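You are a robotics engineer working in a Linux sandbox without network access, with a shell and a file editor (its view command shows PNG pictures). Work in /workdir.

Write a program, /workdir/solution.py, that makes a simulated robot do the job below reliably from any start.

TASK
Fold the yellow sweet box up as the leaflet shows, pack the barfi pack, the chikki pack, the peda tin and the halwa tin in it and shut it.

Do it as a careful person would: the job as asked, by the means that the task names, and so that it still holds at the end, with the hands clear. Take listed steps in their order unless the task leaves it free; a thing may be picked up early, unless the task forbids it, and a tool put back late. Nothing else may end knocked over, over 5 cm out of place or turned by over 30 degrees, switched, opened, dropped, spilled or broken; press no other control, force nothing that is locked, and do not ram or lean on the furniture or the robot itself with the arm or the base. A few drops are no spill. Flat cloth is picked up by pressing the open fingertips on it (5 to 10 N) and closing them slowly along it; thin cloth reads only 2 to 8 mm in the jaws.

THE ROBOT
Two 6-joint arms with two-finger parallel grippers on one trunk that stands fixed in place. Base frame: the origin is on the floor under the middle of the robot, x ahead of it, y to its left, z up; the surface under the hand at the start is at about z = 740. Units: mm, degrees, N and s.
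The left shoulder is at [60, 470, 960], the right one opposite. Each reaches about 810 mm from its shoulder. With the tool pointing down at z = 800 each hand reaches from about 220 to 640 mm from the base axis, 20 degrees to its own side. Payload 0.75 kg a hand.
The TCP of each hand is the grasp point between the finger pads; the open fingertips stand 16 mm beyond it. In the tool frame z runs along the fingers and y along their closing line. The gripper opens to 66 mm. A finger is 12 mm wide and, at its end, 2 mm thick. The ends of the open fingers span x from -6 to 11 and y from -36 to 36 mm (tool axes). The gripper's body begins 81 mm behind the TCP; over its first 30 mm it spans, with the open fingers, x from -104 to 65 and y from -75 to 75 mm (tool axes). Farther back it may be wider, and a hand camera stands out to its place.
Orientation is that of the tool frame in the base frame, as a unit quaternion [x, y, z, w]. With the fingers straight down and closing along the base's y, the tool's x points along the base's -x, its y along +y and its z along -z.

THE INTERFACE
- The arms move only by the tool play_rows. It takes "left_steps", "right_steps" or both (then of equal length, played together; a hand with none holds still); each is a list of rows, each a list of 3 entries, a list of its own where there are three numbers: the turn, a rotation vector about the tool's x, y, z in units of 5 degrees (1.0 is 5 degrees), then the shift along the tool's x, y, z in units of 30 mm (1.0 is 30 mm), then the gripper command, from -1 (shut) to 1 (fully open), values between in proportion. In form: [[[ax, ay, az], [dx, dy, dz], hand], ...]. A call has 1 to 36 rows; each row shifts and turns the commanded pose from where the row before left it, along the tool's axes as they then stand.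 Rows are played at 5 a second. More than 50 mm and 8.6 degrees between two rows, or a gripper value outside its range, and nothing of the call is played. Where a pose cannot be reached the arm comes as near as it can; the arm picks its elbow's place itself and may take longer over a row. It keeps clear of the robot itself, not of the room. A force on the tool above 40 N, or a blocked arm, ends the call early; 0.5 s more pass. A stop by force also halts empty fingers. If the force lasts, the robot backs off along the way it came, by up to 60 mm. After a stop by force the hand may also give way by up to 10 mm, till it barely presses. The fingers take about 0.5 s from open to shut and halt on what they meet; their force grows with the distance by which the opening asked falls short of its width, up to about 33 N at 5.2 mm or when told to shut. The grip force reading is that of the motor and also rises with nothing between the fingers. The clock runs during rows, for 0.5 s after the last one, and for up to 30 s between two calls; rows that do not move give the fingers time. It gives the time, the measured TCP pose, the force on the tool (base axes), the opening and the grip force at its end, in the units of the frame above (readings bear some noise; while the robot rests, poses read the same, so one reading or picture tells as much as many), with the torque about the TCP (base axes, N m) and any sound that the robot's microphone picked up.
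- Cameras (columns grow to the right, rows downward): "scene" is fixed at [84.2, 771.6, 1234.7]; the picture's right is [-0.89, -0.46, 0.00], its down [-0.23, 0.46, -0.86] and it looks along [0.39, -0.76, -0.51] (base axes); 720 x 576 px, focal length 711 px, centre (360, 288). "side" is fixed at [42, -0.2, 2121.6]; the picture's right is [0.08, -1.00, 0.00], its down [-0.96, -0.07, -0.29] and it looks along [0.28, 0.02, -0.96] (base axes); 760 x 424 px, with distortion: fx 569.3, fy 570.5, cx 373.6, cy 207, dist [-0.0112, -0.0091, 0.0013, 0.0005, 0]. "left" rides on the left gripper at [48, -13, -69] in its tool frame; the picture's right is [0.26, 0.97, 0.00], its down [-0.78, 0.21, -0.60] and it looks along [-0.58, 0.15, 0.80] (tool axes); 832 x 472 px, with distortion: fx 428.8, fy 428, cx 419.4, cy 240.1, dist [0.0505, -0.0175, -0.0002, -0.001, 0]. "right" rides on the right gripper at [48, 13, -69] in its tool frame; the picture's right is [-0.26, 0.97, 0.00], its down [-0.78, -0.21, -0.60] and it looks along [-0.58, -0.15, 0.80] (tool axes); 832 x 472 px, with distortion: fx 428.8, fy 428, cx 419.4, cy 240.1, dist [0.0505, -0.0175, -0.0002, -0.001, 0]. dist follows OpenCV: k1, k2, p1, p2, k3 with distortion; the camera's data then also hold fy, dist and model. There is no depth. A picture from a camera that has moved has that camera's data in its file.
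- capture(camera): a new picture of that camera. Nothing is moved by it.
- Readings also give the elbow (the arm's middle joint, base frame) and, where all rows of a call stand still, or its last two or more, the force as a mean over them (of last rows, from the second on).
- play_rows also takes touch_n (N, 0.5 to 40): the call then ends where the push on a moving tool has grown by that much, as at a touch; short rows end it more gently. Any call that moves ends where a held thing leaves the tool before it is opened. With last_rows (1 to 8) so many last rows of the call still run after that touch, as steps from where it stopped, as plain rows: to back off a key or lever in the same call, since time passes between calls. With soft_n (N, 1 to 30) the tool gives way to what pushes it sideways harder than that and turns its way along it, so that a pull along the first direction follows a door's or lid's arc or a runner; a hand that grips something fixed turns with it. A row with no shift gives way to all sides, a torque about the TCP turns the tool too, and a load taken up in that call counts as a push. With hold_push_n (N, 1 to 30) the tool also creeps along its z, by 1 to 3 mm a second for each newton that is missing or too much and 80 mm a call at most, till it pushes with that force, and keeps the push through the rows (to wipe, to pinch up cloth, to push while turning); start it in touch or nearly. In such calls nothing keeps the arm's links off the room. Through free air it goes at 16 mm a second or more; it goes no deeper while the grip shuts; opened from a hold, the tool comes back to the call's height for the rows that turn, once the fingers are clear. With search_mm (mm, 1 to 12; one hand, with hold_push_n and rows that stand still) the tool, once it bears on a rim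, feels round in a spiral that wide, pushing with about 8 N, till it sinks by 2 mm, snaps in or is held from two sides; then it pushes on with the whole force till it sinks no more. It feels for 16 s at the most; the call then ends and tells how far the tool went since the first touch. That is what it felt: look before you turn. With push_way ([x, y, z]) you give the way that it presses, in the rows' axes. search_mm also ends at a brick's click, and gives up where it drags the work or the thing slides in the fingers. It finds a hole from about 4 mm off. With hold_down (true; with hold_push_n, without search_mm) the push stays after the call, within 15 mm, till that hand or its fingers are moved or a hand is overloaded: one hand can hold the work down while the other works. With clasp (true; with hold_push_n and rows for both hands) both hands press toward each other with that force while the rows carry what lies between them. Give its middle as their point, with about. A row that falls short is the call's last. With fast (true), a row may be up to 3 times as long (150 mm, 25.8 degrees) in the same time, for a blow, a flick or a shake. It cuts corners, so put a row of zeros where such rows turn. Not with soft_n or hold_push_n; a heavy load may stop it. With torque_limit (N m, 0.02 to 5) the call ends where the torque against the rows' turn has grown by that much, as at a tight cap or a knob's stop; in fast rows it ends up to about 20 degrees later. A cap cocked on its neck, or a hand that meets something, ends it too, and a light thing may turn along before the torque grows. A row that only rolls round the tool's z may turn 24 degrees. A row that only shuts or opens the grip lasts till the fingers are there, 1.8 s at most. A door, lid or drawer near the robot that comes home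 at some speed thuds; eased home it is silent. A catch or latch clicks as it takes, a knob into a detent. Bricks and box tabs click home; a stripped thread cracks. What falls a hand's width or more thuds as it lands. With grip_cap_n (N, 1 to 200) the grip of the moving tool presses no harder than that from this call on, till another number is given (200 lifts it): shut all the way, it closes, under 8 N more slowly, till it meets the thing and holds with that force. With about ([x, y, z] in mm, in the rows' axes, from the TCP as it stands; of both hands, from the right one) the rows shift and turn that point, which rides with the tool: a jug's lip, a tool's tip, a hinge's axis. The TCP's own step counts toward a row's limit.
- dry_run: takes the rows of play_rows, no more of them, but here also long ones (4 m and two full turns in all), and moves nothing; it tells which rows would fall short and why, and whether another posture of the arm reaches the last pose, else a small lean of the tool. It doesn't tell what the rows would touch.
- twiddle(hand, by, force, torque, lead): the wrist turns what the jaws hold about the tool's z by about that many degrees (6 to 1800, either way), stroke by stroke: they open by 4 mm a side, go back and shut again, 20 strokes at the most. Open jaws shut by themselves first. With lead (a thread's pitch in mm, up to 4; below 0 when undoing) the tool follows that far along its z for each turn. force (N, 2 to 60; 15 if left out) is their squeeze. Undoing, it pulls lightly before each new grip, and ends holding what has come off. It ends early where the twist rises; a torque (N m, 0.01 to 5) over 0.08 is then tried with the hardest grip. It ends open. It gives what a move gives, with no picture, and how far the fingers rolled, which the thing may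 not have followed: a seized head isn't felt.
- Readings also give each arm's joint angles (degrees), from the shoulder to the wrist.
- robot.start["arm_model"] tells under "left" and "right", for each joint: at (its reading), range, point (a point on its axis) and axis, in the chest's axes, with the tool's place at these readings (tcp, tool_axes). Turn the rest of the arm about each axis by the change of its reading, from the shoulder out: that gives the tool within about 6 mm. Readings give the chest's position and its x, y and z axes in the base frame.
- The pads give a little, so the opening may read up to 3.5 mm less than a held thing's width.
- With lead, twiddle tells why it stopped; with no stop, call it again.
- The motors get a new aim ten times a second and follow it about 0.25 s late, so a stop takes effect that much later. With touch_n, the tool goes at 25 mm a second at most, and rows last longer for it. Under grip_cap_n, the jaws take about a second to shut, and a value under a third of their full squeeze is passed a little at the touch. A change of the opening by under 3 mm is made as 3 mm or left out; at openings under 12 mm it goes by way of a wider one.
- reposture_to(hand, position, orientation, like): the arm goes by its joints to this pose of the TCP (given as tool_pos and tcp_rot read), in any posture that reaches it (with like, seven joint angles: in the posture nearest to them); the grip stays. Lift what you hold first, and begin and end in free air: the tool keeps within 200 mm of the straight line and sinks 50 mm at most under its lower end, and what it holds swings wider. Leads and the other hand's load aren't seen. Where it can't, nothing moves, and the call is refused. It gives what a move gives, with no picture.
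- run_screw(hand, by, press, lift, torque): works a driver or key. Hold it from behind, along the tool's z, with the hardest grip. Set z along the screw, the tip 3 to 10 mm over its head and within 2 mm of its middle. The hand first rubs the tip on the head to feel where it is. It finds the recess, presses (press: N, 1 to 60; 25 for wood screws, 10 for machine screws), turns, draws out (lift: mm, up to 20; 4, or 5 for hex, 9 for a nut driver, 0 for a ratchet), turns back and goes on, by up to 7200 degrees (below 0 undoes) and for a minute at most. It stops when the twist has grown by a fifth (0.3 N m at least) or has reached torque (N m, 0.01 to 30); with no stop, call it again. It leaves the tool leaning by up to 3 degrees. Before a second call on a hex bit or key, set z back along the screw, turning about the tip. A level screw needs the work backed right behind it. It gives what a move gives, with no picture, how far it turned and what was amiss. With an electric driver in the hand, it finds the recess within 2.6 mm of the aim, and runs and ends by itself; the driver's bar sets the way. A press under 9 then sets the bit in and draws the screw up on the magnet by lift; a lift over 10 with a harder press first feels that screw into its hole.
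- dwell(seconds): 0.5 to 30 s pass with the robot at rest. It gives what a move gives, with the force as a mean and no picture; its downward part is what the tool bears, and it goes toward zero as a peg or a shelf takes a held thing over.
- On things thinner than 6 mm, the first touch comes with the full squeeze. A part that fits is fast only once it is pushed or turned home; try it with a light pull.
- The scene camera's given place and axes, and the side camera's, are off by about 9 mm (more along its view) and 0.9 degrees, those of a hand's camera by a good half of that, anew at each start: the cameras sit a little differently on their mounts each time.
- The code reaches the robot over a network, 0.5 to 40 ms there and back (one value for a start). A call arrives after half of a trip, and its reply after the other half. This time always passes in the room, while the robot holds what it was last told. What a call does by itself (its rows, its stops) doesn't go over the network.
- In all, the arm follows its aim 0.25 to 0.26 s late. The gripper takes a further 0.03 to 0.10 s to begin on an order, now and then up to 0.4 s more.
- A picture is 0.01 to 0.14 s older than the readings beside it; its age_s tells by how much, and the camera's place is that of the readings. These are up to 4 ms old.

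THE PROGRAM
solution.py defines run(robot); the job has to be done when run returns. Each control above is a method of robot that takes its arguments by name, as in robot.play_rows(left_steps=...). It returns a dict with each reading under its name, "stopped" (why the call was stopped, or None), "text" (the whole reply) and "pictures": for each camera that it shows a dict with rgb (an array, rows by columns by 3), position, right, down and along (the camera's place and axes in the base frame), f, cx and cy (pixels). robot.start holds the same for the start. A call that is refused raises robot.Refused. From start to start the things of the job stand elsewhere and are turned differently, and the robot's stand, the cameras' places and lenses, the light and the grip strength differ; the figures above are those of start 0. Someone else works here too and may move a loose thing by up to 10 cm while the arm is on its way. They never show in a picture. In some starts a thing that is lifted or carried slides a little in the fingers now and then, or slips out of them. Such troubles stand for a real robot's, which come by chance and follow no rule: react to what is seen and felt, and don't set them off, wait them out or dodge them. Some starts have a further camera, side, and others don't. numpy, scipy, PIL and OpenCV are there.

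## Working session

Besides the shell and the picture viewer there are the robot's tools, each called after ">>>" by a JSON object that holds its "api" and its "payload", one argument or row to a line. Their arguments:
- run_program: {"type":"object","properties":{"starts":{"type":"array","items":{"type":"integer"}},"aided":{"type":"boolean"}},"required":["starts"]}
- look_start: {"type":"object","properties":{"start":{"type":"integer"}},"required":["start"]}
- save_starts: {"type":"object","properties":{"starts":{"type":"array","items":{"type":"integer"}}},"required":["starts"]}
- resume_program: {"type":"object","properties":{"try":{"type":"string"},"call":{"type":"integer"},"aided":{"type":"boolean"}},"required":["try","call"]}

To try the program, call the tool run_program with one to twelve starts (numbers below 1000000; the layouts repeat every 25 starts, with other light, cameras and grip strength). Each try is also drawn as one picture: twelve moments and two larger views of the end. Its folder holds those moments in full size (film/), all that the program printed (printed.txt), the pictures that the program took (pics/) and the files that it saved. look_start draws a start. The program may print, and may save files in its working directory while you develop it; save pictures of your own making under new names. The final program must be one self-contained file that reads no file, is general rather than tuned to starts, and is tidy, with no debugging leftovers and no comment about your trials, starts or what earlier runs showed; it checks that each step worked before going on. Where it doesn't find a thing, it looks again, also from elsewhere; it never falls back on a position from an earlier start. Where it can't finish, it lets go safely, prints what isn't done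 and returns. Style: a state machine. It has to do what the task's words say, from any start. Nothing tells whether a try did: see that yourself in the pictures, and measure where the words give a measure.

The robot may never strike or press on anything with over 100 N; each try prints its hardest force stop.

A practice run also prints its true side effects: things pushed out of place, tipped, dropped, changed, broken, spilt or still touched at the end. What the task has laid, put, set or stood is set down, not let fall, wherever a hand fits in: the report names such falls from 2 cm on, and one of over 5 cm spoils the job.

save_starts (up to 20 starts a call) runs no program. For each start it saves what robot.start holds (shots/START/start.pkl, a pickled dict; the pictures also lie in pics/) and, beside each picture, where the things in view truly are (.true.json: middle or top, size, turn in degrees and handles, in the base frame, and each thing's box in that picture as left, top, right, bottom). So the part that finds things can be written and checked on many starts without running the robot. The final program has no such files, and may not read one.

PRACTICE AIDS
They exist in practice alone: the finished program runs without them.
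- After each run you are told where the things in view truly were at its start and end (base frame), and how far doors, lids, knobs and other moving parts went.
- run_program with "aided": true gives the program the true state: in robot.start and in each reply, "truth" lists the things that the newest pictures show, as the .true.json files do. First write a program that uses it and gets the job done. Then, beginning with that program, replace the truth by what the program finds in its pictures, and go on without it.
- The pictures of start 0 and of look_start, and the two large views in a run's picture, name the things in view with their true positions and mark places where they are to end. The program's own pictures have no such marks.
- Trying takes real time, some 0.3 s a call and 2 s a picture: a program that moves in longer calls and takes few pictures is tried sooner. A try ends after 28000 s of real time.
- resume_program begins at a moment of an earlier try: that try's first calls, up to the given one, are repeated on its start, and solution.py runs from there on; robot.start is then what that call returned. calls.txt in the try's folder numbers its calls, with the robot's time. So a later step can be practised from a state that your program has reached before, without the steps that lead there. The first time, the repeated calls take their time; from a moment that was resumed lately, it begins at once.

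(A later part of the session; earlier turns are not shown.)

```bash
cd /workdir; cat src/g_hands.py
```

```text
# ---------------------------------------------------------------- handwork

SIDE_ANGLE = 87.0       # the sides are left leaning out a little: the front wall's top cannot pass sides that lean in


class Crease:
    """A crease that lies on the table, and the hand's spots for turning the flap beyond it."""

    def __init__(self, frame, point, out, length):
        self.frame, self.length = frame, length
        self.point, self.out = np.array([*point, 0.0]), np.array([*out, 0.0])
        self.slant, self.facing = 0, 0

    def poses(self, slants):
        """Slants along the crease, with either facing that closes the fingers across it."""
        return [(slant, facing) for slant in slants for facing in ((270, 90) if self.out[0] else (180, 0))]

    def posed(self, pose):
        self.slant, self.facing = pose
        return self

    def tool(self, lean):
        frame = self.frame
        slant = (0, self.slant) if self.out[0] else (self.slant, 0)
        return rot(frame.axes @ np.cross(UP, self.out) * frame.lid_side * lean) @ frame.tool(*slant, self.facing)

    def along(self, angle):
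        return cos(angle) * self.out + sin(angle) * UP

    def pinch(self, turn, span, opening, height, force=0.0, inwards=0.0):
        """The inner fingertip on the card short of the crease, the outer one 'span' from it, turned up about it."""
        inner = self.point - (62 - self.length) * self.out + height * UP
        return Spot(self.frame.place(inner + span / 2 * self.along(turn)), self.tool(-turn), opening,
                    self.frame.axes @ (-force * UP - inwards * self.out))

    def behind(self, angle, radius, lean, opening=66.0, press=0.0, drive=0.0, deeper=0.0):
        """The outer fingertip behind the flap at that angle, pressing towards the crease and driving it on."""
        frame, tool = self.frame, self.tool(lean)
        radial, normal = self.along(angle), self.along(angle + 90)
        finger = frame.place(self.point + 1.5 * UP + radius * radial - 1.5 * normal) + deeper * tool[:, 2]
        across = tool[:, 1] * np.sign(tool[:, 1] @ frame.axes @ self.out)
        return Spot(finger - opening / 2 * across, tool, opening, frame.axes @ (drive * normal - press * radial))

    def before(self, angle, gap, height):
        """The inner fingertip at that height, and that far short of the edge of the flap standing at that angle."""
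        return Spot(self.frame.place(self.point + (self.length * cos(angle) - gap + 25) * self.out + height * UP), self.tool(0), 50)


class Hands:
    """What the two hands do to the box. 'front' is the hand on the front wall's side, 'back' the other."""

    def __init__(self, rig, frame):
        self.rig, self.frame, self.angles = rig, frame, dict.fromkeys(CREASES, 0.0)
        self.front, self.back = ("right", "left") if frame.lid_side > 0 else ("left", "right")

    def end(self, hand):
        return 1 if hand == self.back else -1

    def surface(self):
        return surface(self.frame, self.angles)

    def headroom(self):
        """The height at which the fingertips pass over the box."""
        return max(85.0, self.surface()[:, 2].max() - TABLE + 30)

    def approach(self, hand, spot):
        """Over the box to above the spot, and down to it."""
        rig, height = self.rig, self.headroom()
        rig.rise([hand], height)
        rig.travel({hand: spot.but(UP * max(0.0, TABLE + height - spot.tip[2]), push=(0, 0, 0))})
        if spot.tip[2] < TABLE + height:
            rig.go(hand, spot, free=True)

    def let_go(self, hand):
        """From wherever the hand has stopped: stop pushing, open the fingers and draw back along them."""
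        spot = self.rig.actual(hand)
        wide = min(66.0, spot.opening + (45 if spot.opening > 2 else 0))
        if spot.tip[2] < TABLE + self.headroom():
            self.rig.go(hand, spot, spot.but(4 * UP, wide), spot.but(8 * UP, wide), spot.but(45 * UP - 25 * spot.tool[:, 2], wide),
                        step=12, grip_cap_n=200)
            self.rig.rise([hand], self.headroom())

    def part(self):
        """Take the hands up over the box, and apart if they are close."""
        rig = self.rig
        rig.rise(HANDS, self.headroom() + 15)
        if rig.aimed("left").distance(rig.aimed("right").points()) < 40:
            rig.move({hand: [rig.aimed(hand).but((0, -70 * SIGN[hand], 0))] for hand in HANDS})

    def hold(self, hand, x, y, leans=(28, 34, 22, 40), slant=0):
        """Press the card down on the table with the shut fingers, leaning out of the other hand's way."""
        rig, end = self.rig, self.end(hand)
        poses = [(slant, end * lean, facing) for lean in leans for facing in (180 + 90 * end, 180 - 90 * end)]
        pose = rig.choose(hand, lambda pose: [self.frame.spot((x, y, z), pose) for z in (3, 85)], poses, [])
        self.approach(hand, self.frame.spot((x, y, 13), pose))
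        rig.go(hand, self.frame.spot((x, y, 3), pose), self.frame.spot((x, y, 3), pose, push=(0, 0, -15)), step=5)

    def drag(self, goal):
        """Slide the blank to the goal with the fingertips of both hands."""
        rig, start = self.rig, self.frame
        holds = {self.back: ((0, 190), (0, 12, 90)), self.front: ((0, -20), (0, -15, 270))}

        def spot(frame, hand, height, push=(0, 0, 0)):
            return frame.spot((*holds[hand][0], height), holds[hand][1]).but(push=push)

        rig.rise(HANDS, self.headroom())
        rig.travel({hand: spot(start, hand, self.headroom()) for hand in HANDS})
        rig.move({hand: [spot(start, hand, 13)] for hand in HANDS}, free=True)
        rig.move({hand: [spot(start, hand, 3), spot(start, hand, 3, -10 * UP)] for hand in HANDS}, 5)
        paths = {}
        for hand in HANDS:
            height = rig.actual(hand).tip[2] - TABLE
            way = spot(goal, hand, 0).tip - spot(start, hand, 0).tip
            push = 8 * way / max(np.linalg.norm(way), 3.0) - 10 * UP
            paths[hand] = [spot(start.towards(goal, part), hand, height, push) for part in (0, 0.25, 0.5, 0.75, 1)]
        rig.move(paths, 8)
        rig.move({hand: [rig.actual(hand).but(UP * z, opening=0) for z in (0, 15, 85)] for hand in HANDS}, 15)

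    def slide(self, goal):
        """Take the box by its finished front wall and slide it to the goal."""
        rig, hand, start = self.rig, self.front, self.frame

        def spot(frame, pose, z, opening):
            return frame.spot((0, -68.2, z), pose, opening)

        pose = rig.choose(hand, lambda pose: [spot(frame, pose, z, 40) for frame in (start, goal) for z in (32, 85)],
                          [(lean, 0, facing) for lean in (0, -10, -20) for facing in (180, 0)])
        self.approach(hand, spot(start, pose, 32, 40))
        rig.go(hand, spot(start, pose, 32, 0), spot(start, pose, 32, 0), grip_cap_n=12)
        rig.go(hand, spot(goal, pose, 32, 0), step=10)
        rig.go(hand, spot(goal, pose, 32, 40), spot(goal, pose, 32, 40), spot(goal, pose, 85, 40), grip_cap_n=200)

    def prise(self, hand, crease, tilt):
        """Raise a flat flap: with one fingertip on the card, catch the flap's edge with the other and turn the hand."""
        rig, arm, length = self.rig, self.rig.arms[hand], crease.length
        inside, top, force = 62 - length, 45.0, 17.0
        crease.posed(rig.choose(hand, lambda pose: [crease.posed(pose).pinch(turn, 66, 66, 3) for turn in (-6, 8, 20, 32, top)],
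                                crease.poses((0, -5, 5, -10, 10, -15, 15, -20, 20))))
        self.approach(hand, crease.pinch(-tilt, 66, 66, 14))
        rig.go(hand, crease.pinch(-tilt, 66, 66, 3), crease.pinch(-tilt, 66, 66, 3, force), step=5)
        height = rig.actual(hand).tip[2] - TABLE + 1.5
        rig.go(hand, crease.pinch(-tilt, 66, length + 4, height, force, 4), grip_cap_n=10)
        inside = np.clip(arm.width + 2 - length, 5, inside)
        steps, q = [], arm.aim
        for turn in (-1, 2, 6, 10, 16, 22, 29, 36, 43):
            span = inside * cos(turn) + np.sqrt(length ** 2 - (inside * sin(turn)) ** 2)
            spot = crease.pinch(turn, span, length + (4 if turn < 0 else -4), height, force, np.interp(turn, (10, 36), (4, 0)))
            q = arm.joints_for(spot.tip, spot.tool, q)
            steps.append((q, spot.opening, spot.push))
        rig.play({hand: steps})
        rig.go(hand, crease.pinch(turn, 66, 66, height, 6), crease.pinch(turn, 66, 66, height + 2),
               crease.pinch(turn, 66, 66, height + 12), crease.pinch(turn / 2, 66, 66, height + 35),
               crease.pinch(0, 66, 66, height + 70), grip_cap_n=200)

    def push_up(self, hand, crease, angle, slants, radius):
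        """Get a finger behind a flap that stands at that angle, and push it upright."""
        rig, length = self.rig, crease.length
        depth = min(length * sin(angle) - 1, 22)
        crease.posed(rig.choose(hand, lambda pose: [crease.posed(pose).behind(min(angle, 45), length + 8, 8, deeper=depth),
                                                    crease.behind(90, radius, 5, 40), crease.behind(135, radius, 15, 40)],
                                crease.poses(slants)))
        if angle > 45:
            self.approach(hand, crease.behind(angle - 14, length, 8, deeper=14))
            rig.go(hand, crease.behind(max(70, angle), radius, 5, 50, drive=2), step=8)
            return
        self.approach(hand, crease.behind(angle, length + 9, 8, deeper=depth - 7))
        rig.go(hand, crease.behind(angle, length + 8, 8, deeper=depth).but(push=-2 * UP), step=8)
        rig.go(hand, crease.behind(angle, length, 8, press=6, deeper=depth),
               crease.behind(angle + 10, length, 8, press=6, drive=2, deeper=depth),
               crease.behind(max(40, angle + 12), length, 8, press=6, drive=4, deeper=depth + 2),
               crease.behind(max(55, angle + 14), length, 8, press=3, drive=4, deeper=depth + 4),
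               crease.behind(max(70, angle + 16), radius, 5, 50, drive=4), step=8)

    def fold(self, hand, crease, angle, to, slants, seconds, drive):
        """Push a flap over to the angle 'to' and keep it there, so that the crease sets."""
        rig, radius = self.rig, crease.length - 14
        self.push_up(hand, crease, angle, slants, radius)
        rig.go(hand, *[crease.behind(a, radius, 5 if a < 130 else 15, 40 if a < 140 else 20, drive=4 if a < 130 else drive)
                       for a in (*np.arange(95, to, 20), to)], step=8)
        rig.wait(seconds)
        away = crease.behind(0.45 * to, radius + 8, 8, 48)
        rig.go(hand, *[crease.behind(a, radius + 2, 12, 30) for a in np.arange(to - 25, 100, -25)],
               crease.behind(0.5 * to + 10, radius + 4, 8, 48), away, away.but(45 * UP), step=12)

    def ease(self, hand, crease, angle):
        """With the inner finger, push an upright flap back out to that angle if it leans in further."""
        poses = [(crease.slant, crease.facing)] * bool(crease.slant) + crease.poses((10, 15, 20, 25))
        crease.posed(self.rig.choose(hand, lambda pose: [crease.posed(pose).before(angle, 22, 85), crease.before(angle, 0, 26)], poses))
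        self.approach(hand, crease.before(angle, 22, 26))
        self.rig.go(hand, *[crease.before(angle, 0, 26)] * 3, crease.before(angle, 18, 26), crease.before(angle, 18, 60), step=6)

    def brace(self, hand, side, then):
        """Take a side by its faces and keep the box down, the side leaning out; returns the spot that sets it to the angle 'then'."""
        rig, end = self.rig, self.end(hand)

        def spot(pose, x, z, opening, force=0):
            return self.frame.spot((side * x, end * (12 + 0.5 * z), z), pose, opening, (0, 0, -force))

        poses = [(side * 9, end * lean, facing) for lean in (28, 34, 40, 46, 22) for facing in (180 + 90 * end, 180 - 90 * end)]
        pose = rig.choose(hand, lambda pose: [spot(pose, 93, 85, 56), spot(pose, 88, 26, 56)], poses, [])
        self.approach(hand, spot(pose, 93, 70, 56))
        rig.go(hand, spot(pose, 86, 26, 56), spot(pose, 83, 26, 0), spot(pose, 83, 26, 0), spot(pose, 86, 26, 0, 12), step=12)
        return spot((side * (90 - then), *pose[1:]), 81.6 + 26 * cos(then), 26, 0, 4)

    def unbrace(self, hand, spot):
        self.rig.go(hand, spot)
        self.rig.wait(3)
        spot = spot.but(push=(0, 0, 0))
        self.rig.go(hand, spot, spot.but(opening=50), spot.but(-70 * spot.tool[:, 2], 50))

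    def fold_ear(self, side, end):
        """Brace the side, sweep its ear round and pinch it flat against the side."""
        rig = self.rig
        hand = self.back if end > 0 else self.front

        def spot(pose, x, y, opening, z=26):
            return self.frame.spot((side * (x + opening / 2), end * y, z), pose, opening)

        upright = self.brace(other(hand), side, SIDE_ANGLE)
        poses = [(lean_x, end * lean_y, facing) for lean_y in (10, 16, 22, 28, 34) for lean_x in (0, -side * 8) for facing in (270, 90)]
        pose = rig.choose(hand, lambda pose: [spot(pose, 132, 74, 0), spot(pose, 108, 108, 0), spot(pose, 42, 60, 64),
                                              spot(pose, 77, 36, 12)], poses)
        self.approach(hand, spot(pose, 132, 74, 0))
        rig.go(hand, spot(pose, 122, 91, 0), spot(pose, 105, 102, 0), spot(pose, 80, 107, 24), spot(pose, 58, 100, 48), spot(pose, 44, 82, 62),
               spot(pose, 42, 60, 64), spot(pose, 46, 38, 58), spot(pose, 66, 36, 32), spot(pose, 77, 36, 12), step=8)
        rig.go(hand, spot(pose, 52, 42, 56), spot(pose, 44, 50, 64), spot(pose, 44, 50, 64, 80), spot(pose, 10, 100, 64, 95), step=12)
        self.unbrace(other(hand), upright)

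    def roll(self):
        """With one finger, push the front wall up and the inner wall over the ears, while the other finger keeps the front
        wall upright; then pinch both walls together. Pushed near its crease, the inner wall would fold the wall's top instead."""
        rig, hand = self.rig, self.front
        # The inner fingertip's y and z, the lean, the opening, and the push along y and z.
        rolling = [(-190, 4, 36, 0, 0, -2), (-176, 3, 36, 0, 4, -1), (-163, 26, 36, 0, 3.5, 1), (-140, 55, 40, 20, 4, 0),
                   (-118, 64, 44, 46, 4, -2), (-97, 72, 47, 58, 3.5, -2), (-77, 76, 48, 60, 3, -2), (-60, 76, 49, 48, 3, -2),
                   (-39, 79, 46, 50, 3, -2), (-35, 66, 33, 45, 2, -4), (-38, 52, 20, 37, 2, -5), (-44, 42, 8, 29, 2, -6),
                   (-49, 35, 0, 25, 2, -6), (-50, 28, 0, 34, 0, -5), (-50, 22, 0, 34, 0, -3)]
        pinching = [(-56, 19, 0, 22, 0, -1), (-62, 18, 0, 12, 0, 0), (-68, 18, 0, 0, 0, 0)]
        rocking = [(-68, 19, lean, 0, 0, 0) for lean in (0, 6, 12, 12, 6, 0, 0)]       # lifts tabs that drag on the base

        def path(slant, way):
            return [self.frame.spot((28, y - opening / 2 * cos(lean), z - opening / 2 * sin(lean)), (slant, -lean, 180), opening, (0, *push))
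                    for y, z, lean, opening, *push in way]

        self.hold(self.back, 0, 50, (34, 28))
        slant = rig.choose(hand, lambda slant: path(slant, rolling + rocking), (6, 0, 12))
        self.approach(hand, path(slant, rolling)[0].but(8 * UP, push=(0, 0, 0)))
        rig.go(hand, *path(slant, rolling), step=6)
        rig.go(hand, *path(slant, pinching), step=7, grip_cap_n=9)
        if not 5 < rig.arms[hand].width < 30:
            raise Stopped("the fingers do not hold the two walls")
        rig.go(hand, *path(slant, rocking), grip_cap_n=200)

    def seat(self):
        """Press on the wall's top with the back hand till the tabs click, while the front hand keeps them over their slots."""
        rig, frame, hand, grip = self.rig, self.frame, self.back, self.rig.actual(self.front)
        y = frame.local(grip.tip)[1] + 3

        def spot(pose, z, force=0, aside=0):
            return frame.spot((-58, y + aside, z), pose, 0, (0, 0, -force))

        poses = [(-lean_x, lean_y, facing) for lean_x in (15, 22, 28) for lean_y in (15, 25, 32) for facing in (270, 90, 225, 45)]
        pose = rig.choose(hand, lambda pose: [spot(pose, 55), spot(pose, 85)], poses)
        rig.rise([hand], 75)
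        rig.travel({hand: spot(pose, 78, aside=50)})
        for gap in (9.6, 9.0, 10.2):
            rig.go(self.front, *[grip.but(opening=gap)] * 7, grip_cap_n=200)
            rig.go(hand, spot(pose, 72), free=True)
            rig.go(hand, spot(pose, 58), spot(pose, 57, 3), step=5)
            for force, pinch in ((12, False), (20, False), (26, False), (26, True)):
                if pinch:
                    rig.go(self.front, *[grip.but(opening=0)] * 3, grip_cap_n=5)
                rig.go(hand, spot(pose, 56, force), step=6)
                rig.wait(1)
                _, slid, height = frame.local(rig.actual(hand).tip)
                if rig.clicks or height < 47:
                    break
            if rig.clicks:
                rig.move({self.front: [grip.but(opening=20)] * 2, hand: [spot(pose, 56, 26)]})
                rig.wait(2)
            rig.go(hand, spot(pose, 58, aside=slid - y), spot(pose, 76, aside=slid - y))
            if rig.clicks:
                break
            if height < 47:         # the finger has slipped off the wall
                y -= 5 * np.sign(slid - y)
            rig.go(self.front, *[grip.but(opening=0)] * 3, grip_cap_n=200)
        rig.go(hand, spot(pose, 90, aside=80))
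        rig.go(self.front, grip.but(opening=60), grip.but(70 * UP, 60), grip_cap_n=200)

    def raise_lid(self, empty):
        """Hold the box down, take the lid by its near wing and stand it upright with the back wall."""
        rig, frame, hand, wing = self.rig, self.frame, self.back, self.angles["near wing"]
        crease, start = Crease(frame, (-77.1, 185), (-1, 0), 42.5), self.angles["back"]

        def spot(pose, back, opening):
            turn, shift = folded({"back": back, "lid": np.interp(back, (start, 70), (self.angles["lid"], 0))})["lid"]
            return Spot(frame.place(turn @ (crease.point + 1.5 * UP + 17 * crease.along(wing)) + shift),
                        frame.axes @ turn @ frame.axes.T @ crease.posed(pose).tool(90 - wing), opening)

        if empty:
            self.hold(self.front, 30, 1, (28,), 8)
        else:
            self.steady()
        pose = rig.choose(hand, lambda pose: [spot(pose, back, 0) for back in (0, 20, 40, 60, 85)], [(48, 90), (48, 270)])
        first, last = spot(pose, start, 36), spot(pose, 85, 40)
        self.approach(hand, first.but(-55 * first.tool[:, 2]))
        rig.go(hand, first, first.but(opening=0), first.but(opening=0), step=10, grip_cap_n=12)
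        rig.go(hand, *[spot(pose, back, 0) for back in np.linspace(start, 85, 7)[1:]], step=10)
        rig.wait(6)
        away = Spot(last.tip + 50 * UP, spot(pose, 55, 40).tool, 40)
        rig.go(hand, last, last, away, Spot(away.tip + frame.axes @ (0, 130, 0), spot(pose, 20, 40).tool, 40), grip_cap_n=200)

    def on_wall(self, y, z, force=0, lean=48, opening=0):
        """The front hand's spot at the front wall's top."""
        return self.frame.spot((0, y, z), (0, -lean, 180), opening, (0, 0, -force))

    def steady(self):
        """Keep the box in its place with the front hand on the front wall."""
        self.approach(self.front, self.on_wall(-125, 66))
        self.rig.go(self.front, self.on_wall(-66, 62), free=True)
        self.rig.go(self.front, self.on_wall(-61, 55), self.on_wall(-61, 54.5, 10), step=5)

    def refold_flap(self):
        """Take the flap of the standing lid by its faces and lay the lid back, which folds the flap over again."""
        rig, frame, hand = self.rig, self.frame, self.back
        names = ("back", "lid", "flap")
        start, end = np.array([self.angles[name] for name in names]), np.array([8, -4, 108])

        def spot(pose, part, opening=0):
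            turn, shift = folded(dict(zip(names, start + part * (end - start))))["flap"]
            return frame.spot(turn @ (0, 270, 1.5) + shift, (0, -22 * part, pose), opening)

        self.steady()
        pose = rig.choose(hand, lambda pose: [spot(pose, part) for part in (0, 0.5, 1)], (180, 0))
        first = spot(pose, 0, 66)
        self.approach(hand, first.but(45 * UP))
        rig.go(hand, first, first.but(opening=0), first.but(opening=0), step=10, grip_cap_n=12)
        rig.go(hand, *[spot(pose, part) for part in np.linspace(0, 1, 7)[1:]], step=10)
        rig.wait(4)
        rig.go(hand, spot(pose, 0.7), spot(pose, 0.7, 66), spot(pose, 0.7, 66).but(70 * UP), step=10, grip_cap_n=200)

    def shut(self):
        """The back hand brings the lid over; the front hand steadies the box, tucks the flap in and presses the lid flush."""
        rig, frame, front, back, on_wall = self.rig, self.frame, self.front, self.back, self.on_wall
        wall, lid, flap = (self.angles[name] for name in ("back", "lid", "flap"))

        def on_lid(wall, lid, radius):
            turn, shift = folded({"back": wall, "lid": lid})["lid"]
            return turn @ (0, 122.6 + radius, 0) + shift, turn[:, 1], turn[:, 2]

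        def behind(pose, wall, lid, radius, press, drive, lean=35, opening=66):
            """The foremost finger behind the lid; with a radius beyond its end, hooked that far over it."""
            point, along, inwards = on_lid(wall, lid, min(radius, 134.5))
            over = max(radius - 134.5, 0)
            tip = point - over * np.array([0, sin(lean), cos(lean)]) + (opening / 2 + 2 + 0.45 * over) * np.array([0, cos(lean), -sin(lean)])
            return frame.spot(tip, (pose[0], lean, pose[1]), opening, press * along + drive * inwards)

        def astride(pose, lid, down=3, forward=2, radius=45):
            """One finger on the lid, the other behind the back wall."""
            top, rear = on_lid(90, lid, radius)[0], np.array([0, 73.1, 36])
            lean = np.degrees(np.arctan2(top[2] - rear[2], rear[1] - top[1]))
            return frame.spot((top + rear) / 2, (pose[0], lean, pose[1]), np.linalg.norm(top - rear), (0, -forward, -down))

        def past_edge(flap, drive=0, off=0):
            """The finger's side against the flap's edge, so that it doesn't push the lid down."""
            turn, shift = folded({"back": 90, "lid": 63, "flap": flap})["flap"]
            return frame.spot(turn @ (0, 297.8, 0) + shift - (0, 1 + off, 10), (0, -28, 180), 0, (0, drive, 0))

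        def path(pose):
            """A lid that is creased already would fold further instead of raising the wall, unless pushed near its crease."""
            if lid < 15:
                way = [(wall + 10, lid + 3, 159.5, -1.5, 1), (max(62, wall + 12), max(6, lid + 4), 149.5, -1, 1.5),
                       (86, max(10, lid + 5), 110, 0, 1.5), (90, 25, 85, 0, 2), (90, 40, 56, 0, 2.5, 42), (90, 48, 48, 0, 3, 46)]
                return [behind(pose, *stage) for stage in [(wall, lid, 159.5, -1, 0)] + way]
            rise = max(0, 75 - wall - lid) / 3
            way = [(wall, lid, 150, 0, 0), (wall + rise, lid + 2 * rise, 134, 0, 0), (wall + rise, lid + 2 * rise, 10, 0, 0, 40, 40),
                   ((wall + 90) / 2, lid, 10, 1, 3, 42, 34), (75, lid, 11, 0, 4, 46, 32), (90, max(lid, 45), 12, 0, 4, 50, 30)]
            return [behind(pose, *stage) for stage in way] + [astride(pose, 55, 1, 3, 18)]

        self.steady()
        pose = rig.choose(back, lambda pose: path(pose) + [astride(pose, 63), astride(pose, 90)],
                          [(lean, facing) for lean in (0, 10, 20, -10) for facing in (180, 0)])
        self.approach(back, path(pose)[0].but(frame.axes @ (0, 14, 0), push=(0, 0, 0)))
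        rig.go(back, *path(pose), step=7)
        rig.go(front, on_wall(-66, 60), on_wall(-115, 66), past_edge(flap, 0, 30))
        rig.go(back, astride(pose, 63), step=6)
        rig.sink(back, 9)
        rig.go(front, past_edge(flap), *[past_edge(angle, 2) for angle in np.linspace(flap, 105, 5)[1:]], step=5)
        rig.move({back: [astride(pose, 71, 6), astride(pose, 80, 7)], front: [on_wall(-51, 59, 0, 30), on_wall(-56, 59, 0, 34)]}, 3)
        if not rig.sink(back, 18):
            raise Stopped("the flap does not go in")
        rig.go(front, on_wall(-80, 63, 0, 34), on_wall(-100, 105, 0, 30), on_wall(-62, 100, 0, 3, 18))
        rig.move({back: [astride(pose, 84, 6)], front: [on_wall(-61, 68, 0, 3, 18)]}, 4)
        rig.move({back: [astride(pose, 88, 4)], front: [on_wall(-60, 54, 14, 3, 18)]}, 3)
        rig.wait(8)
        rig.go(back, astride(pose, 88, 0, 0), astride(pose, 88, 0, 0).but(frame.axes @ (0, 8, 25), 66), step=4)
        rig.go(front, on_wall(-60, 56, 0, 3, 18), on_wall(-75, 90, 0, 3, 18), step=6)
```

```bash
cd /workdir; cat src/h_porter.py; cat dev/x4.py
```

```text
class Porter:
    """Takes the sweets from place to place."""

    def __init__(self, hands, eyes, sweets, leaflet):
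        self.hands, self.rig, self.eyes, self.sweets, self.leaflet = hands, hands.rig, eyes, sweets, leaflet

    def obstacles(self, sweet):
        """Points of all that stands up from the table, but for that sweet."""
        box = self.hands.surface()
        return np.vstack([box[box[:, 2] > TABLE + 6], self.leaflet, [0, 0, 0]] + [each.surface() for each in self.sweets if each is not sweet])

    @staticmethod
    def grasp(sweet, pose, place, yaw, floor=0.0):
        tool = rot_z(yaw) @ attitude(*pose)
        return Spot(np.r_[place, TABLE + floor + sweet.height / 2] + (sweet.height / 2 - 6) * tool[:, 2], tool, sweet.width)

    def plan(self, sweet, goals, leans, floor, yaw_step=30, least=0.0):
        """The hand's spots for taking the sweet and for leaving it at one of the goals (place and heading); or None."""
        obstacles = self.obstacles(sweet)

        def ends(choice):
            pose, yaw, goal = choice
            return self.grasp(sweet, pose, sweet.place, yaw), self.grasp(sweet, pose, *goal, floor)

        def spots(choice):
            start, end = ends(choice)
            yield from (start.but(UP * lift, 66) for lift in (0, 40, 90))
            yield from (end.but(opening=0), end.but(UP * 70))
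            yield from self.route(sweet, start, end, obstacles)

        yaws = range(0, 360, yaw_step) if sweet.round else (sweet.yaw, sweet.yaw + 180)
        choices = [((along, across, facing), yaw, (place, yaw if turned is None else turned)) for along, across in leans
                   for place, turned in goals for yaw in sorted(yaws, key=lambda yaw: abs(wrap(yaw - (turned or 0))))
                   for facing in (180, 0)]
        choice = self.rig.choose(hand_for(sweet.place), spots, choices, [obstacles], least, 4.9)
        return choice and (*ends(choice), choice[2][0], choice[2][1] - choice[1])

    @staticmethod
    def route(sweet, start, end, obstacles):
        """Spots along which the held sweet goes from above its start to above its end, no higher than it must."""
        count = start.rows_to(end, 25.0) + 1
        spots, lifts = [start.towards(end, part) for part in np.linspace(0, 1, count)], []
        for spot in spots:
            away = np.linalg.norm(obstacles[:, :2] - spot.tip[:2], axis=1)
            lift = np.max(obstacles[away < sweet.radius + 12, 2] - TABLE + 12, initial=18)
            while spot.but(lift * UP).distance(np.vstack([obstacles[away < 200], [0, 0, 0]])) < 10:
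                lift += 10
            lifts.append(lift)
        return [spot.but(max(lifts[max(k - 1, 0):k + 2]) * UP) for k, spot in enumerate(spots)]

    def carry(self, sweet, plan, aside=np.zeros(3)):
        """Picks the sweet up and sets it down as planned; it comes down that far aside until it is just above the other sweets."""
        rig, hand, (start, end, place, turn) = self.rig, hand_for(sweet.place), plan
        self.hands.approach(hand, start.but(36 * UP, 66))
        start = start.but(self.offset(hand, sweet))
        rig.go(hand, start.but(24 * UP, 66), start.but(opening=66), step=6)
        if rig.actual(hand).tip[2] > start.tip[2] + 7:
            raise Stopped("the fingers came down on something")
        rig.go(hand, start.but(opening=0), start.but(opening=0), grip_cap_n=12)
        if not self.holds(hand, sweet):
            raise Stopped("the fingers missed the " + sweet.name)
        end = end.but(UP * (rig.actual(hand).tip[2] - start.tip[2]))
        sweet.held_by = hand
        route = self.route(sweet, start, end.but(aside), self.obstacles(sweet))
        rig.go(hand, *[spot.but(opening=0) for spot in route], step=26, free=True, loaded=True)
        if not self.holds(hand, sweet):
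            raise Stopped("the " + sweet.name + " slipped out")
        sweet.place, sweet.yaw = place, sweet.yaw + turn
        if aside.any():
            rig.go(hand, end.but(aside + 28 * UP, 0), end.but(27 * UP, 0), step=12)
        rig.go(hand, end.but(14 * UP, 0), step=12, free=True)
        rig.go(hand, end.but(opening=0), end.but(opening=0, push=-2.5 * UP), step=4)
        self.release(sweet, end)

    def offset(self, hand, sweet):
        """How far the sweet is from its known place, as the hand above it sees it; nothing if the fingers hide too much."""
        for miss, pose in sweet.finds(self.eyes.take(hand)):
            if np.linalg.norm(pose[:2] - sweet.place) < 13 and (sweet.round or abs(wrap(2 * (pose[2] - sweet.yaw))) < 20):
                return np.r_[pose[:2] - sweet.place, 0] * (miss < 2.4)
        raise Stopped("the " + sweet.name + " is no longer where it was seen")

    def holds(self, hand, sweet):
        return sweet.width - 9 < self.rig.arms[hand].width < sweet.width + 9

    def release(self, sweet, spot):
        hand, sweet.held_by = sweet.held_by, None
        opened = spot.but(opening=self.rig.arms[hand].width + 8)
        self.rig.go(hand, opened, opened, opened.but(UP * (TABLE + 75 - spot.tip[2])), step=10, grip_cap_n=200)

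    def set_down(self, sweet):
        """After a stop: lowers the sweet where it is, if it is still in the fingers, until it rests on something."""
        rig, hand = self.rig, sweet.held_by
        spot = rig.actual(hand).but(opening=0)
        sweet.place = spot.tip[:2]
        while self.holds(hand, sweet) and rig.actual(hand).tip[2] < spot.tip[2] + 4 and spot.tip[2] > TABLE + 3:
            spot = spot.but(-UP * min(8.0, spot.tip[2] - TABLE - 2))
            rig.go(hand, spot, step=4)
        self.release(sweet, rig.actual(hand))

    def draw_in(self, sweet, goal):
        """Slides a sweet that no grasp reaches some way towards the goal, with the shut fingers over its far edge or on its top."""
        rig, hand = self.rig, hand_for(sweet.place)
        top = np.r_[sweet.place, TABLE + sweet.height]
        way = np.r_[goal - sweet.place, 0] / np.linalg.norm(goal - sweet.place)
        bearing = np.degrees(np.arctan2(way[1], way[0]))

        def spot(pose, drawn, lift, push=(0, 0, 0)):
            return Spot(top + (drawn - pose[0]) * way + lift * UP, rot_z(bearing) @ attitude(*pose[1:]), 0, push)

        pose = rig.choose(hand, lambda pose: [spot(pose, 0, 0), spot(pose, 0, 65), spot(pose, 90, 0)],
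                          [(beyond, lean, across, 0) for beyond in (sweet.radius + 10, 0) for across in (0, 15, -15, 30, -30)
                           for lean in (20, 30, 40, 50)], [self.obstacles(sweet)], ample=0.0)
        self.hands.approach(hand, spot(pose, 0, 10))
        rig.go(hand, spot(pose, 0, 0), spot(pose, 0, -3, -4 * UP), spot(pose, 90, -3, -4 * UP), spot(pose, 90, 15), step=6)
        sweet.place = sweet.place + 80 * way[:2]


def hand_for(place):
    return "left" if place[1] > 0 else "right"


# ================================================================ DEV ONLY
import pickle, sys, os, io, time, traceback
np.set_printoptions(precision=1, suppress=True, linewidth=220)
def mock(): return 'MOCK' in globals()
say=print
def print(*a):
    if mock() or globals().get('LOUD'): say(*a)
    else:
        t=' '.join(map(str,a))
        if t.startswith(('! T','DONE','until')) or 'stopped' in t or 'reach' in t: say(t[:100])
    if not mock():
        with open('trace.txt','a') as f: say(*a,file=f)
TN={'front':'front wall','top':'wall top','inner':'inner wall','back':'back wall','lid':'lid','flap':'lid flap'}
def truth_name(n,ls):
    if n in TN: return TN[n]
    side,part=n.split(' ',1); return ('right ' if (side=='far')==(ls>0) else 'left ')+part.replace('wing','lid wing')
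AB=lambda n:''.join(w[0] for w in n.split()) if ' ' in n else n[:2]
class Proxy:
    def __init__(s,robot): s.r=robot; s.start=robot.start; s.Refused=robot.Refused; s.n=0; s.T={}; s.fresh=set(); s.take(robot.start); s.pics=[]
    def take(s,r):
        for t in r.get('truth',[]):
            n=t['name'].replace('yellow sweet box','').strip() or 'box'; s.T[n]=t; s.fresh.add(n)
    def __getattr__(s,name):
        def call(**k):
            r=getattr(s.r,name)(**k); s.n+=1; s.take(r)
            extra=[l for l in r.get('text','').split('\n') if l and not l.startswith(('left_','right_','time_s','chest','truth','stops so far','left joints','right joints'))] if name!='capture' else []
            fr=[f.name for f in traceback.extract_stack()[-9:-1] if f.name not in ('play','move','go','run','work','call','note')][-3:]
            if not mock():
                if extra: print(s.n,fr[-1],'>>',' | '.join(e[:110] for e in extra))
                with open('log.txt','a') as f: f.write('%d %s %s %s\n'%(s.n,name[:4],'.'.join(fr),' '.join('%s F%s w%.0f g%.0f'%(h[0],np.round(r[h+'_wrist_force']).astype(int),r[h+'_width'],r[h+'_gripper_force']) for h in HANDS) if name!='capture' else k))
            return r
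        return call
_play=Rig.play
def play(s,steps,free=False,**o):
    d=zmin=mg=xmin=lf=bx=1e9
    for i in range(max(len(p) for p in steps.values())):
        T={}
        for h,a in s.arms.items():
            q,op,_=steps[h][min(i,len(steps[h])-1)] if h in steps else (a.aim,a.opening,0)
            T[h]=Spot(*a.tip(q),op); mg=min(mg,joint_room(q))
        for h,g in (HANDS,HANDS[::-1]):
            X=T[h].points(); d=min(d,T[g].distance(X)); zmin=min(zmin,X[48:,2].min()-TABLE); xmin=min(xmin,X[:,0].min())
            if JOB.porter and len(JOB.porter.leaflet): lf=min(lf,T[h].distance(JOB.porter.leaflet))
    if d<6 or zmin<8 or mg<-4.5 or xmin<170 or lf<10: print('  !call %d hands %.0f table %.0f margin %.0f x %.0f leaflet %.0f'%(s.robot.n+1,d,zmin,mg,xmin,lf),*[f.name for f in traceback.extract_stack()[-6:-1] if f.name not in ('move','go')][-3:])
    try: _play(s,steps,free and not mock(),**o)
    finally:
        if mock():
            for h in steps: s.arms[h].q=s.arms[h].aim.copy(); s.arms[h].width=max(9,s.arms[h].opening)
            s.clicks=2
        else:
            with open('log.txt','a') as f: f.write('      '+' '.join('%s e%s'%(h[0],((s.actual(h).tip-Spot(*s.arms[h].tip(steps[h][-1][0]),0).tip)@(JOB.hands.frame.axes if JOB.hands else np.eye(3))).round(1)) for h in steps)+'\n')
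Rig.play=play
def snapshot(job):
    rig=job.rig
    return dict(arms={h:dict(a.__dict__) for h,a in rig.arms.items()},clicks=rig.clicks,eyes={k:v for k,v in job.eyes.__dict__.items() if k!='rig'},
        frame=job.hands and (*job.hands.frame.origin[:2],job.hands.frame.yaw,job.hands.frame.lid_side),angles=job.hands and dict(job.hands.angles),porter=job.porter and job.porter.leaflet,
        sweets=[(w.place,w.yaw,w.packed) for w in job.sweets],tries=dict(job.tries),doubts=dict(job.doubts),fold_to=dict(job.fold_to),locked=job.locked,table_ends=job.table_ends,state=job.state.__name__,n=rig.robot.n,T=rig.robot.T)
def restore(job,d):
    for h in HANDS: job.rig.arms[h].__dict__.update(d['arms'][h])
    job.rig.clicks=d['clicks']; job.eyes.__dict__.update(d['eyes']); job.rig.robot.n=d['n']; job.rig.robot.T=dict(d['T'],**job.rig.robot.T)
    if d['frame']: job.hands=Hands(job.rig,Frame(*d['frame'])); job.hands.angles=d['angles']; job.last_seen=dict(d['angles'])
    if d['porter'] is not None: job.porter=Porter(job.hands,job.eyes,job.sweets,d['porter'])
    for w,x in zip(job.sweets,d['sweets']): w.place,w.yaw,w.packed=x
    job.tries=Counter(d['tries']); job.doubts=d['doubts']; job.fold_to=d['fold_to']; job.locked=d.get('locked',()); job.table_ends=d.get('table_ends',{-1:350,1:350}); job.state=getattr(job,d['state'])
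def true_frame(T,ls):
    b=T['box']; return Frame(b['centre'][0],b['centre'][1],b['yaw'] if ls>0 else wrap(b['yaw']+180),ls)
class Done(Exception): pass
class Dev(Job):
    shown={}
    def __setattr__(s,k,v):
        s.__dict__[k]=v
        if k=='state' and v and 'locked' in s.__dict__ and not mock():
            pickle.dump(snapshot(s),open('st%03d.pkl'%s.rig.robot.n,'wb'))
            if v.__name__!=s.shown.get('state'): s.shown['state']=v.__name__; print(s.rig.robot.n,'==',v.__name__,'t=%.0f'%s.rig.reply['time_s'])
        if k=='state' and v and v.__name__==globals().get('UNTIL'): raise Done
    def fit(s,views):
        h=s.hands; before=dict(frame=(*h.frame.origin[:2],h.frame.yaw,h.frame.lid_side),angles=dict(h.angles),doubts=dict(s.doubts),last_seen=dict(s.last_seen),locked=s.locked)
        fit=Job.fit(s,views); f,a=fit.box(); R=s.rig.robot; T=R.T; out=[]
        pickle.dump(dict(before,views=[v.raw for v in views],T=T,fresh=R.fresh),open('look%03d.pkl'%R.n,'wb'))
        for n in CREASES:
            t=T.get(truth_name(n,f.lid_side),{}).get('now') if truth_name(n,f.lid_side) in R.fresh else None
            if abs(a[n]-s.shown.get(n,0))>3 or (t is not None and abs(a[n]-t)>3 and abs(a[n]-t-s.shown.get(n+'e',0))>2):
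                s.shown[n]=a[n]; out.append('%s=%.0f'%(AB(n),a[n])+('' if t is None else '(%.0f)'%t)); s.shown[n+'e']=0 if t is None else a[n]-t
        e=''
        if 'box' in T: g=true_frame(T,f.lid_side); e='e%.1f,%.1f,%.1f'%(*(f.origin-g.origin)[:2],f.yaw-g.yaw)+(' tilt%d'%T['box']['tilt'] if T['box']['tilt'] else '')
        print(R.n,'look %.2f [%.0f %.0f %.0f]'%(fit.agreement,*f.origin[:2],f.yaw),e,*out); R.fresh=set()
        if globals().get('STRICT',1) and (fit.agreement<0.5 or T.get('box',{}).get('tilt',0)>8): raise Done
        return fit
    def recover(s,n):
        Job.recover(s,n); s.state=s.state
    def peer(s,sweet,place,distance):
        F=Job.peer(s,sweet,place,distance); t=s.rig.robot.T.get(sweet.name)
        pickle.dump(dict(view=LAST[0],name=sweet.name,T=s.rig.robot.T),open('peer%03d.pkl'%s.rig.robot.n,'wb'))
        print(s.rig.robot.n,'peer',sweet.name[:5],place.round(),*['%.1f:%s'%(m,x.round()) for m,x in F[:2]],*(['e',F[0][1][:2]-t['centre'][:2],'' if sweet.round else round(wrap(2*(F[0][1][2]-t['yaw']))/2),'z',t['centre'][2]-740,'t',t['tilt']] if F and t else []))
        return F
_st=Porter.offset
def still(s,hand,sweet):
    F=sweet.finds(s.eyes.take(hand)); pickle.dump(dict(view=LAST[0],name=sweet.name,T=s.rig.robot.T),open('peer%03d.pkl'%s.rig.robot.n,'wb'))
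    print(s.rig.robot.n,'above',sweet.name[:5],*['%.1f:%s %.0f'%(m,x[:2]-sweet.place,wrap(2*(x[2]-sweet.yaw))/2) for m,x in F[:2]]); return _st(s,hand,sweet)
Porter.offset=still
_init=Stopped.__init__
def sinit(s,*a):
    _init(s,*a)
    if not a[0].startswith(('stopped','a pose')): print(JOB.rig.robot.n,'stopped:',a[0])
Stopped.__init__=sinit
LAST=[None]
_view=Eyes.view
def view(s,name,picture,doubt):
    v=_view(s,name,picture,doubt); p=dict(picture,rgb=cv2.imencode('.png',picture['rgb'])[1]); v.raw=LAST[0]=(p,v.position,v.axes,doubt,np.packbits(v.hidden)); return v
Eyes.view=view
class Mocked(Job):
    def fit(s,views):
        class F:
            agreement=1
            def box(_): return s.hands.frame,s.hands.angles
        s.rig.clicks=1; return F()
    def peer(s,sweet,place,distance):
        sweet.finds=lambda *a:[(0,np.r_[sweet.place,sweet.yaw])]; return Job.peer(s,sweet,place,distance)
    def find_blank(s):
        s.stand_aside(HANDS); T=s.rig.robot.T; s.hands=Hands(s.rig,true_frame(T,1 if abs(T['box']['yaw'])<90 else -1)); s.eyes.take=lambda *a:None
        for w in s.sweets: w.place,w.yaw=np.array(T[w.name]['centre'][:2]),T[w.name]['yaw']
        for h in HANDS:
            for spot in s.eyes.survey(h,s.hands.frame,14): s.rig.travel({h:spot})
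            s.stand_aside([h])
        p=s.rig.robot.start['pictures']['scene']; s.porter=Porter(s.hands,s.eyes,s.sweets,find_leaflet(View(p,np.array(p['position'],float),camera_axes(p),(1,1)))); s.porter.holds=lambda *a:True; s.porter.offset=lambda *a:np.zeros(3); s.porter.release=lambda w,spot,r=s.porter.release:(setattr(s.rig.arms[w.held_by],'width',w.width),r(w,spot))
        return s.view_sweets
    def put_by(s,w): a=w.place; Job.put_by(s,w); print('pick put_by',s.state.__name__,w.name,a,w.place,'intr',s.intrusions(w,[a,w.place]))
def run(robot):
    global JOB
    if 'RESUME' in globals() and not mock(): Eyes.__init__=lambda s,rig:setattr(s,'rig',rig)
    JOB=job=(Mocked if mock() else Dev)(Proxy(robot))
    if 'RESUME' in globals() and not mock(): restore(job,min((pickle.load(open(f if f[0]=='/' else '/workdir/runs/%s/st%03d.pkl'%(f.split(':')[0],int(f.split(':')[1])),'rb')) for f in RESUME.split()),key=lambda d:sum(np.abs(d['arms'][h]['q']-job.rig.arms[h].q).sum() for h in HANDS)))
    if 'prepare' in globals(): prepare(job)
    try: job.work(); print('DONE',job.rig.robot.n,'t=%.0f'%job.rig.reply['time_s'],{k:v for k,v in job.tries.items() if v>1})
    except Done: print('until',job.rig.robot.n)
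    except Trouble as t: print('! TROUBLE',t); job.withdraw()
def tr(job,*names,cams=('scene','left','right')):
    R=job.rig.robot; R.fresh=set(); N=[truth_name(n,job.hands.frame.lid_side) for n in names]
    for cam in cams:
        R.capture(camera=cam)
        if all(n in R.fresh for n in N): break
    return ' '.join('%s=%.0f%s'%(AB(a),R.T[n]['now'],'' if n in R.fresh else '?') for a,n in zip(names,N))
def once(job,f):
    def exp():
        try: f()
        except Stopped as e: say('STOP',str(e)[:80])
    job.state=exp
```

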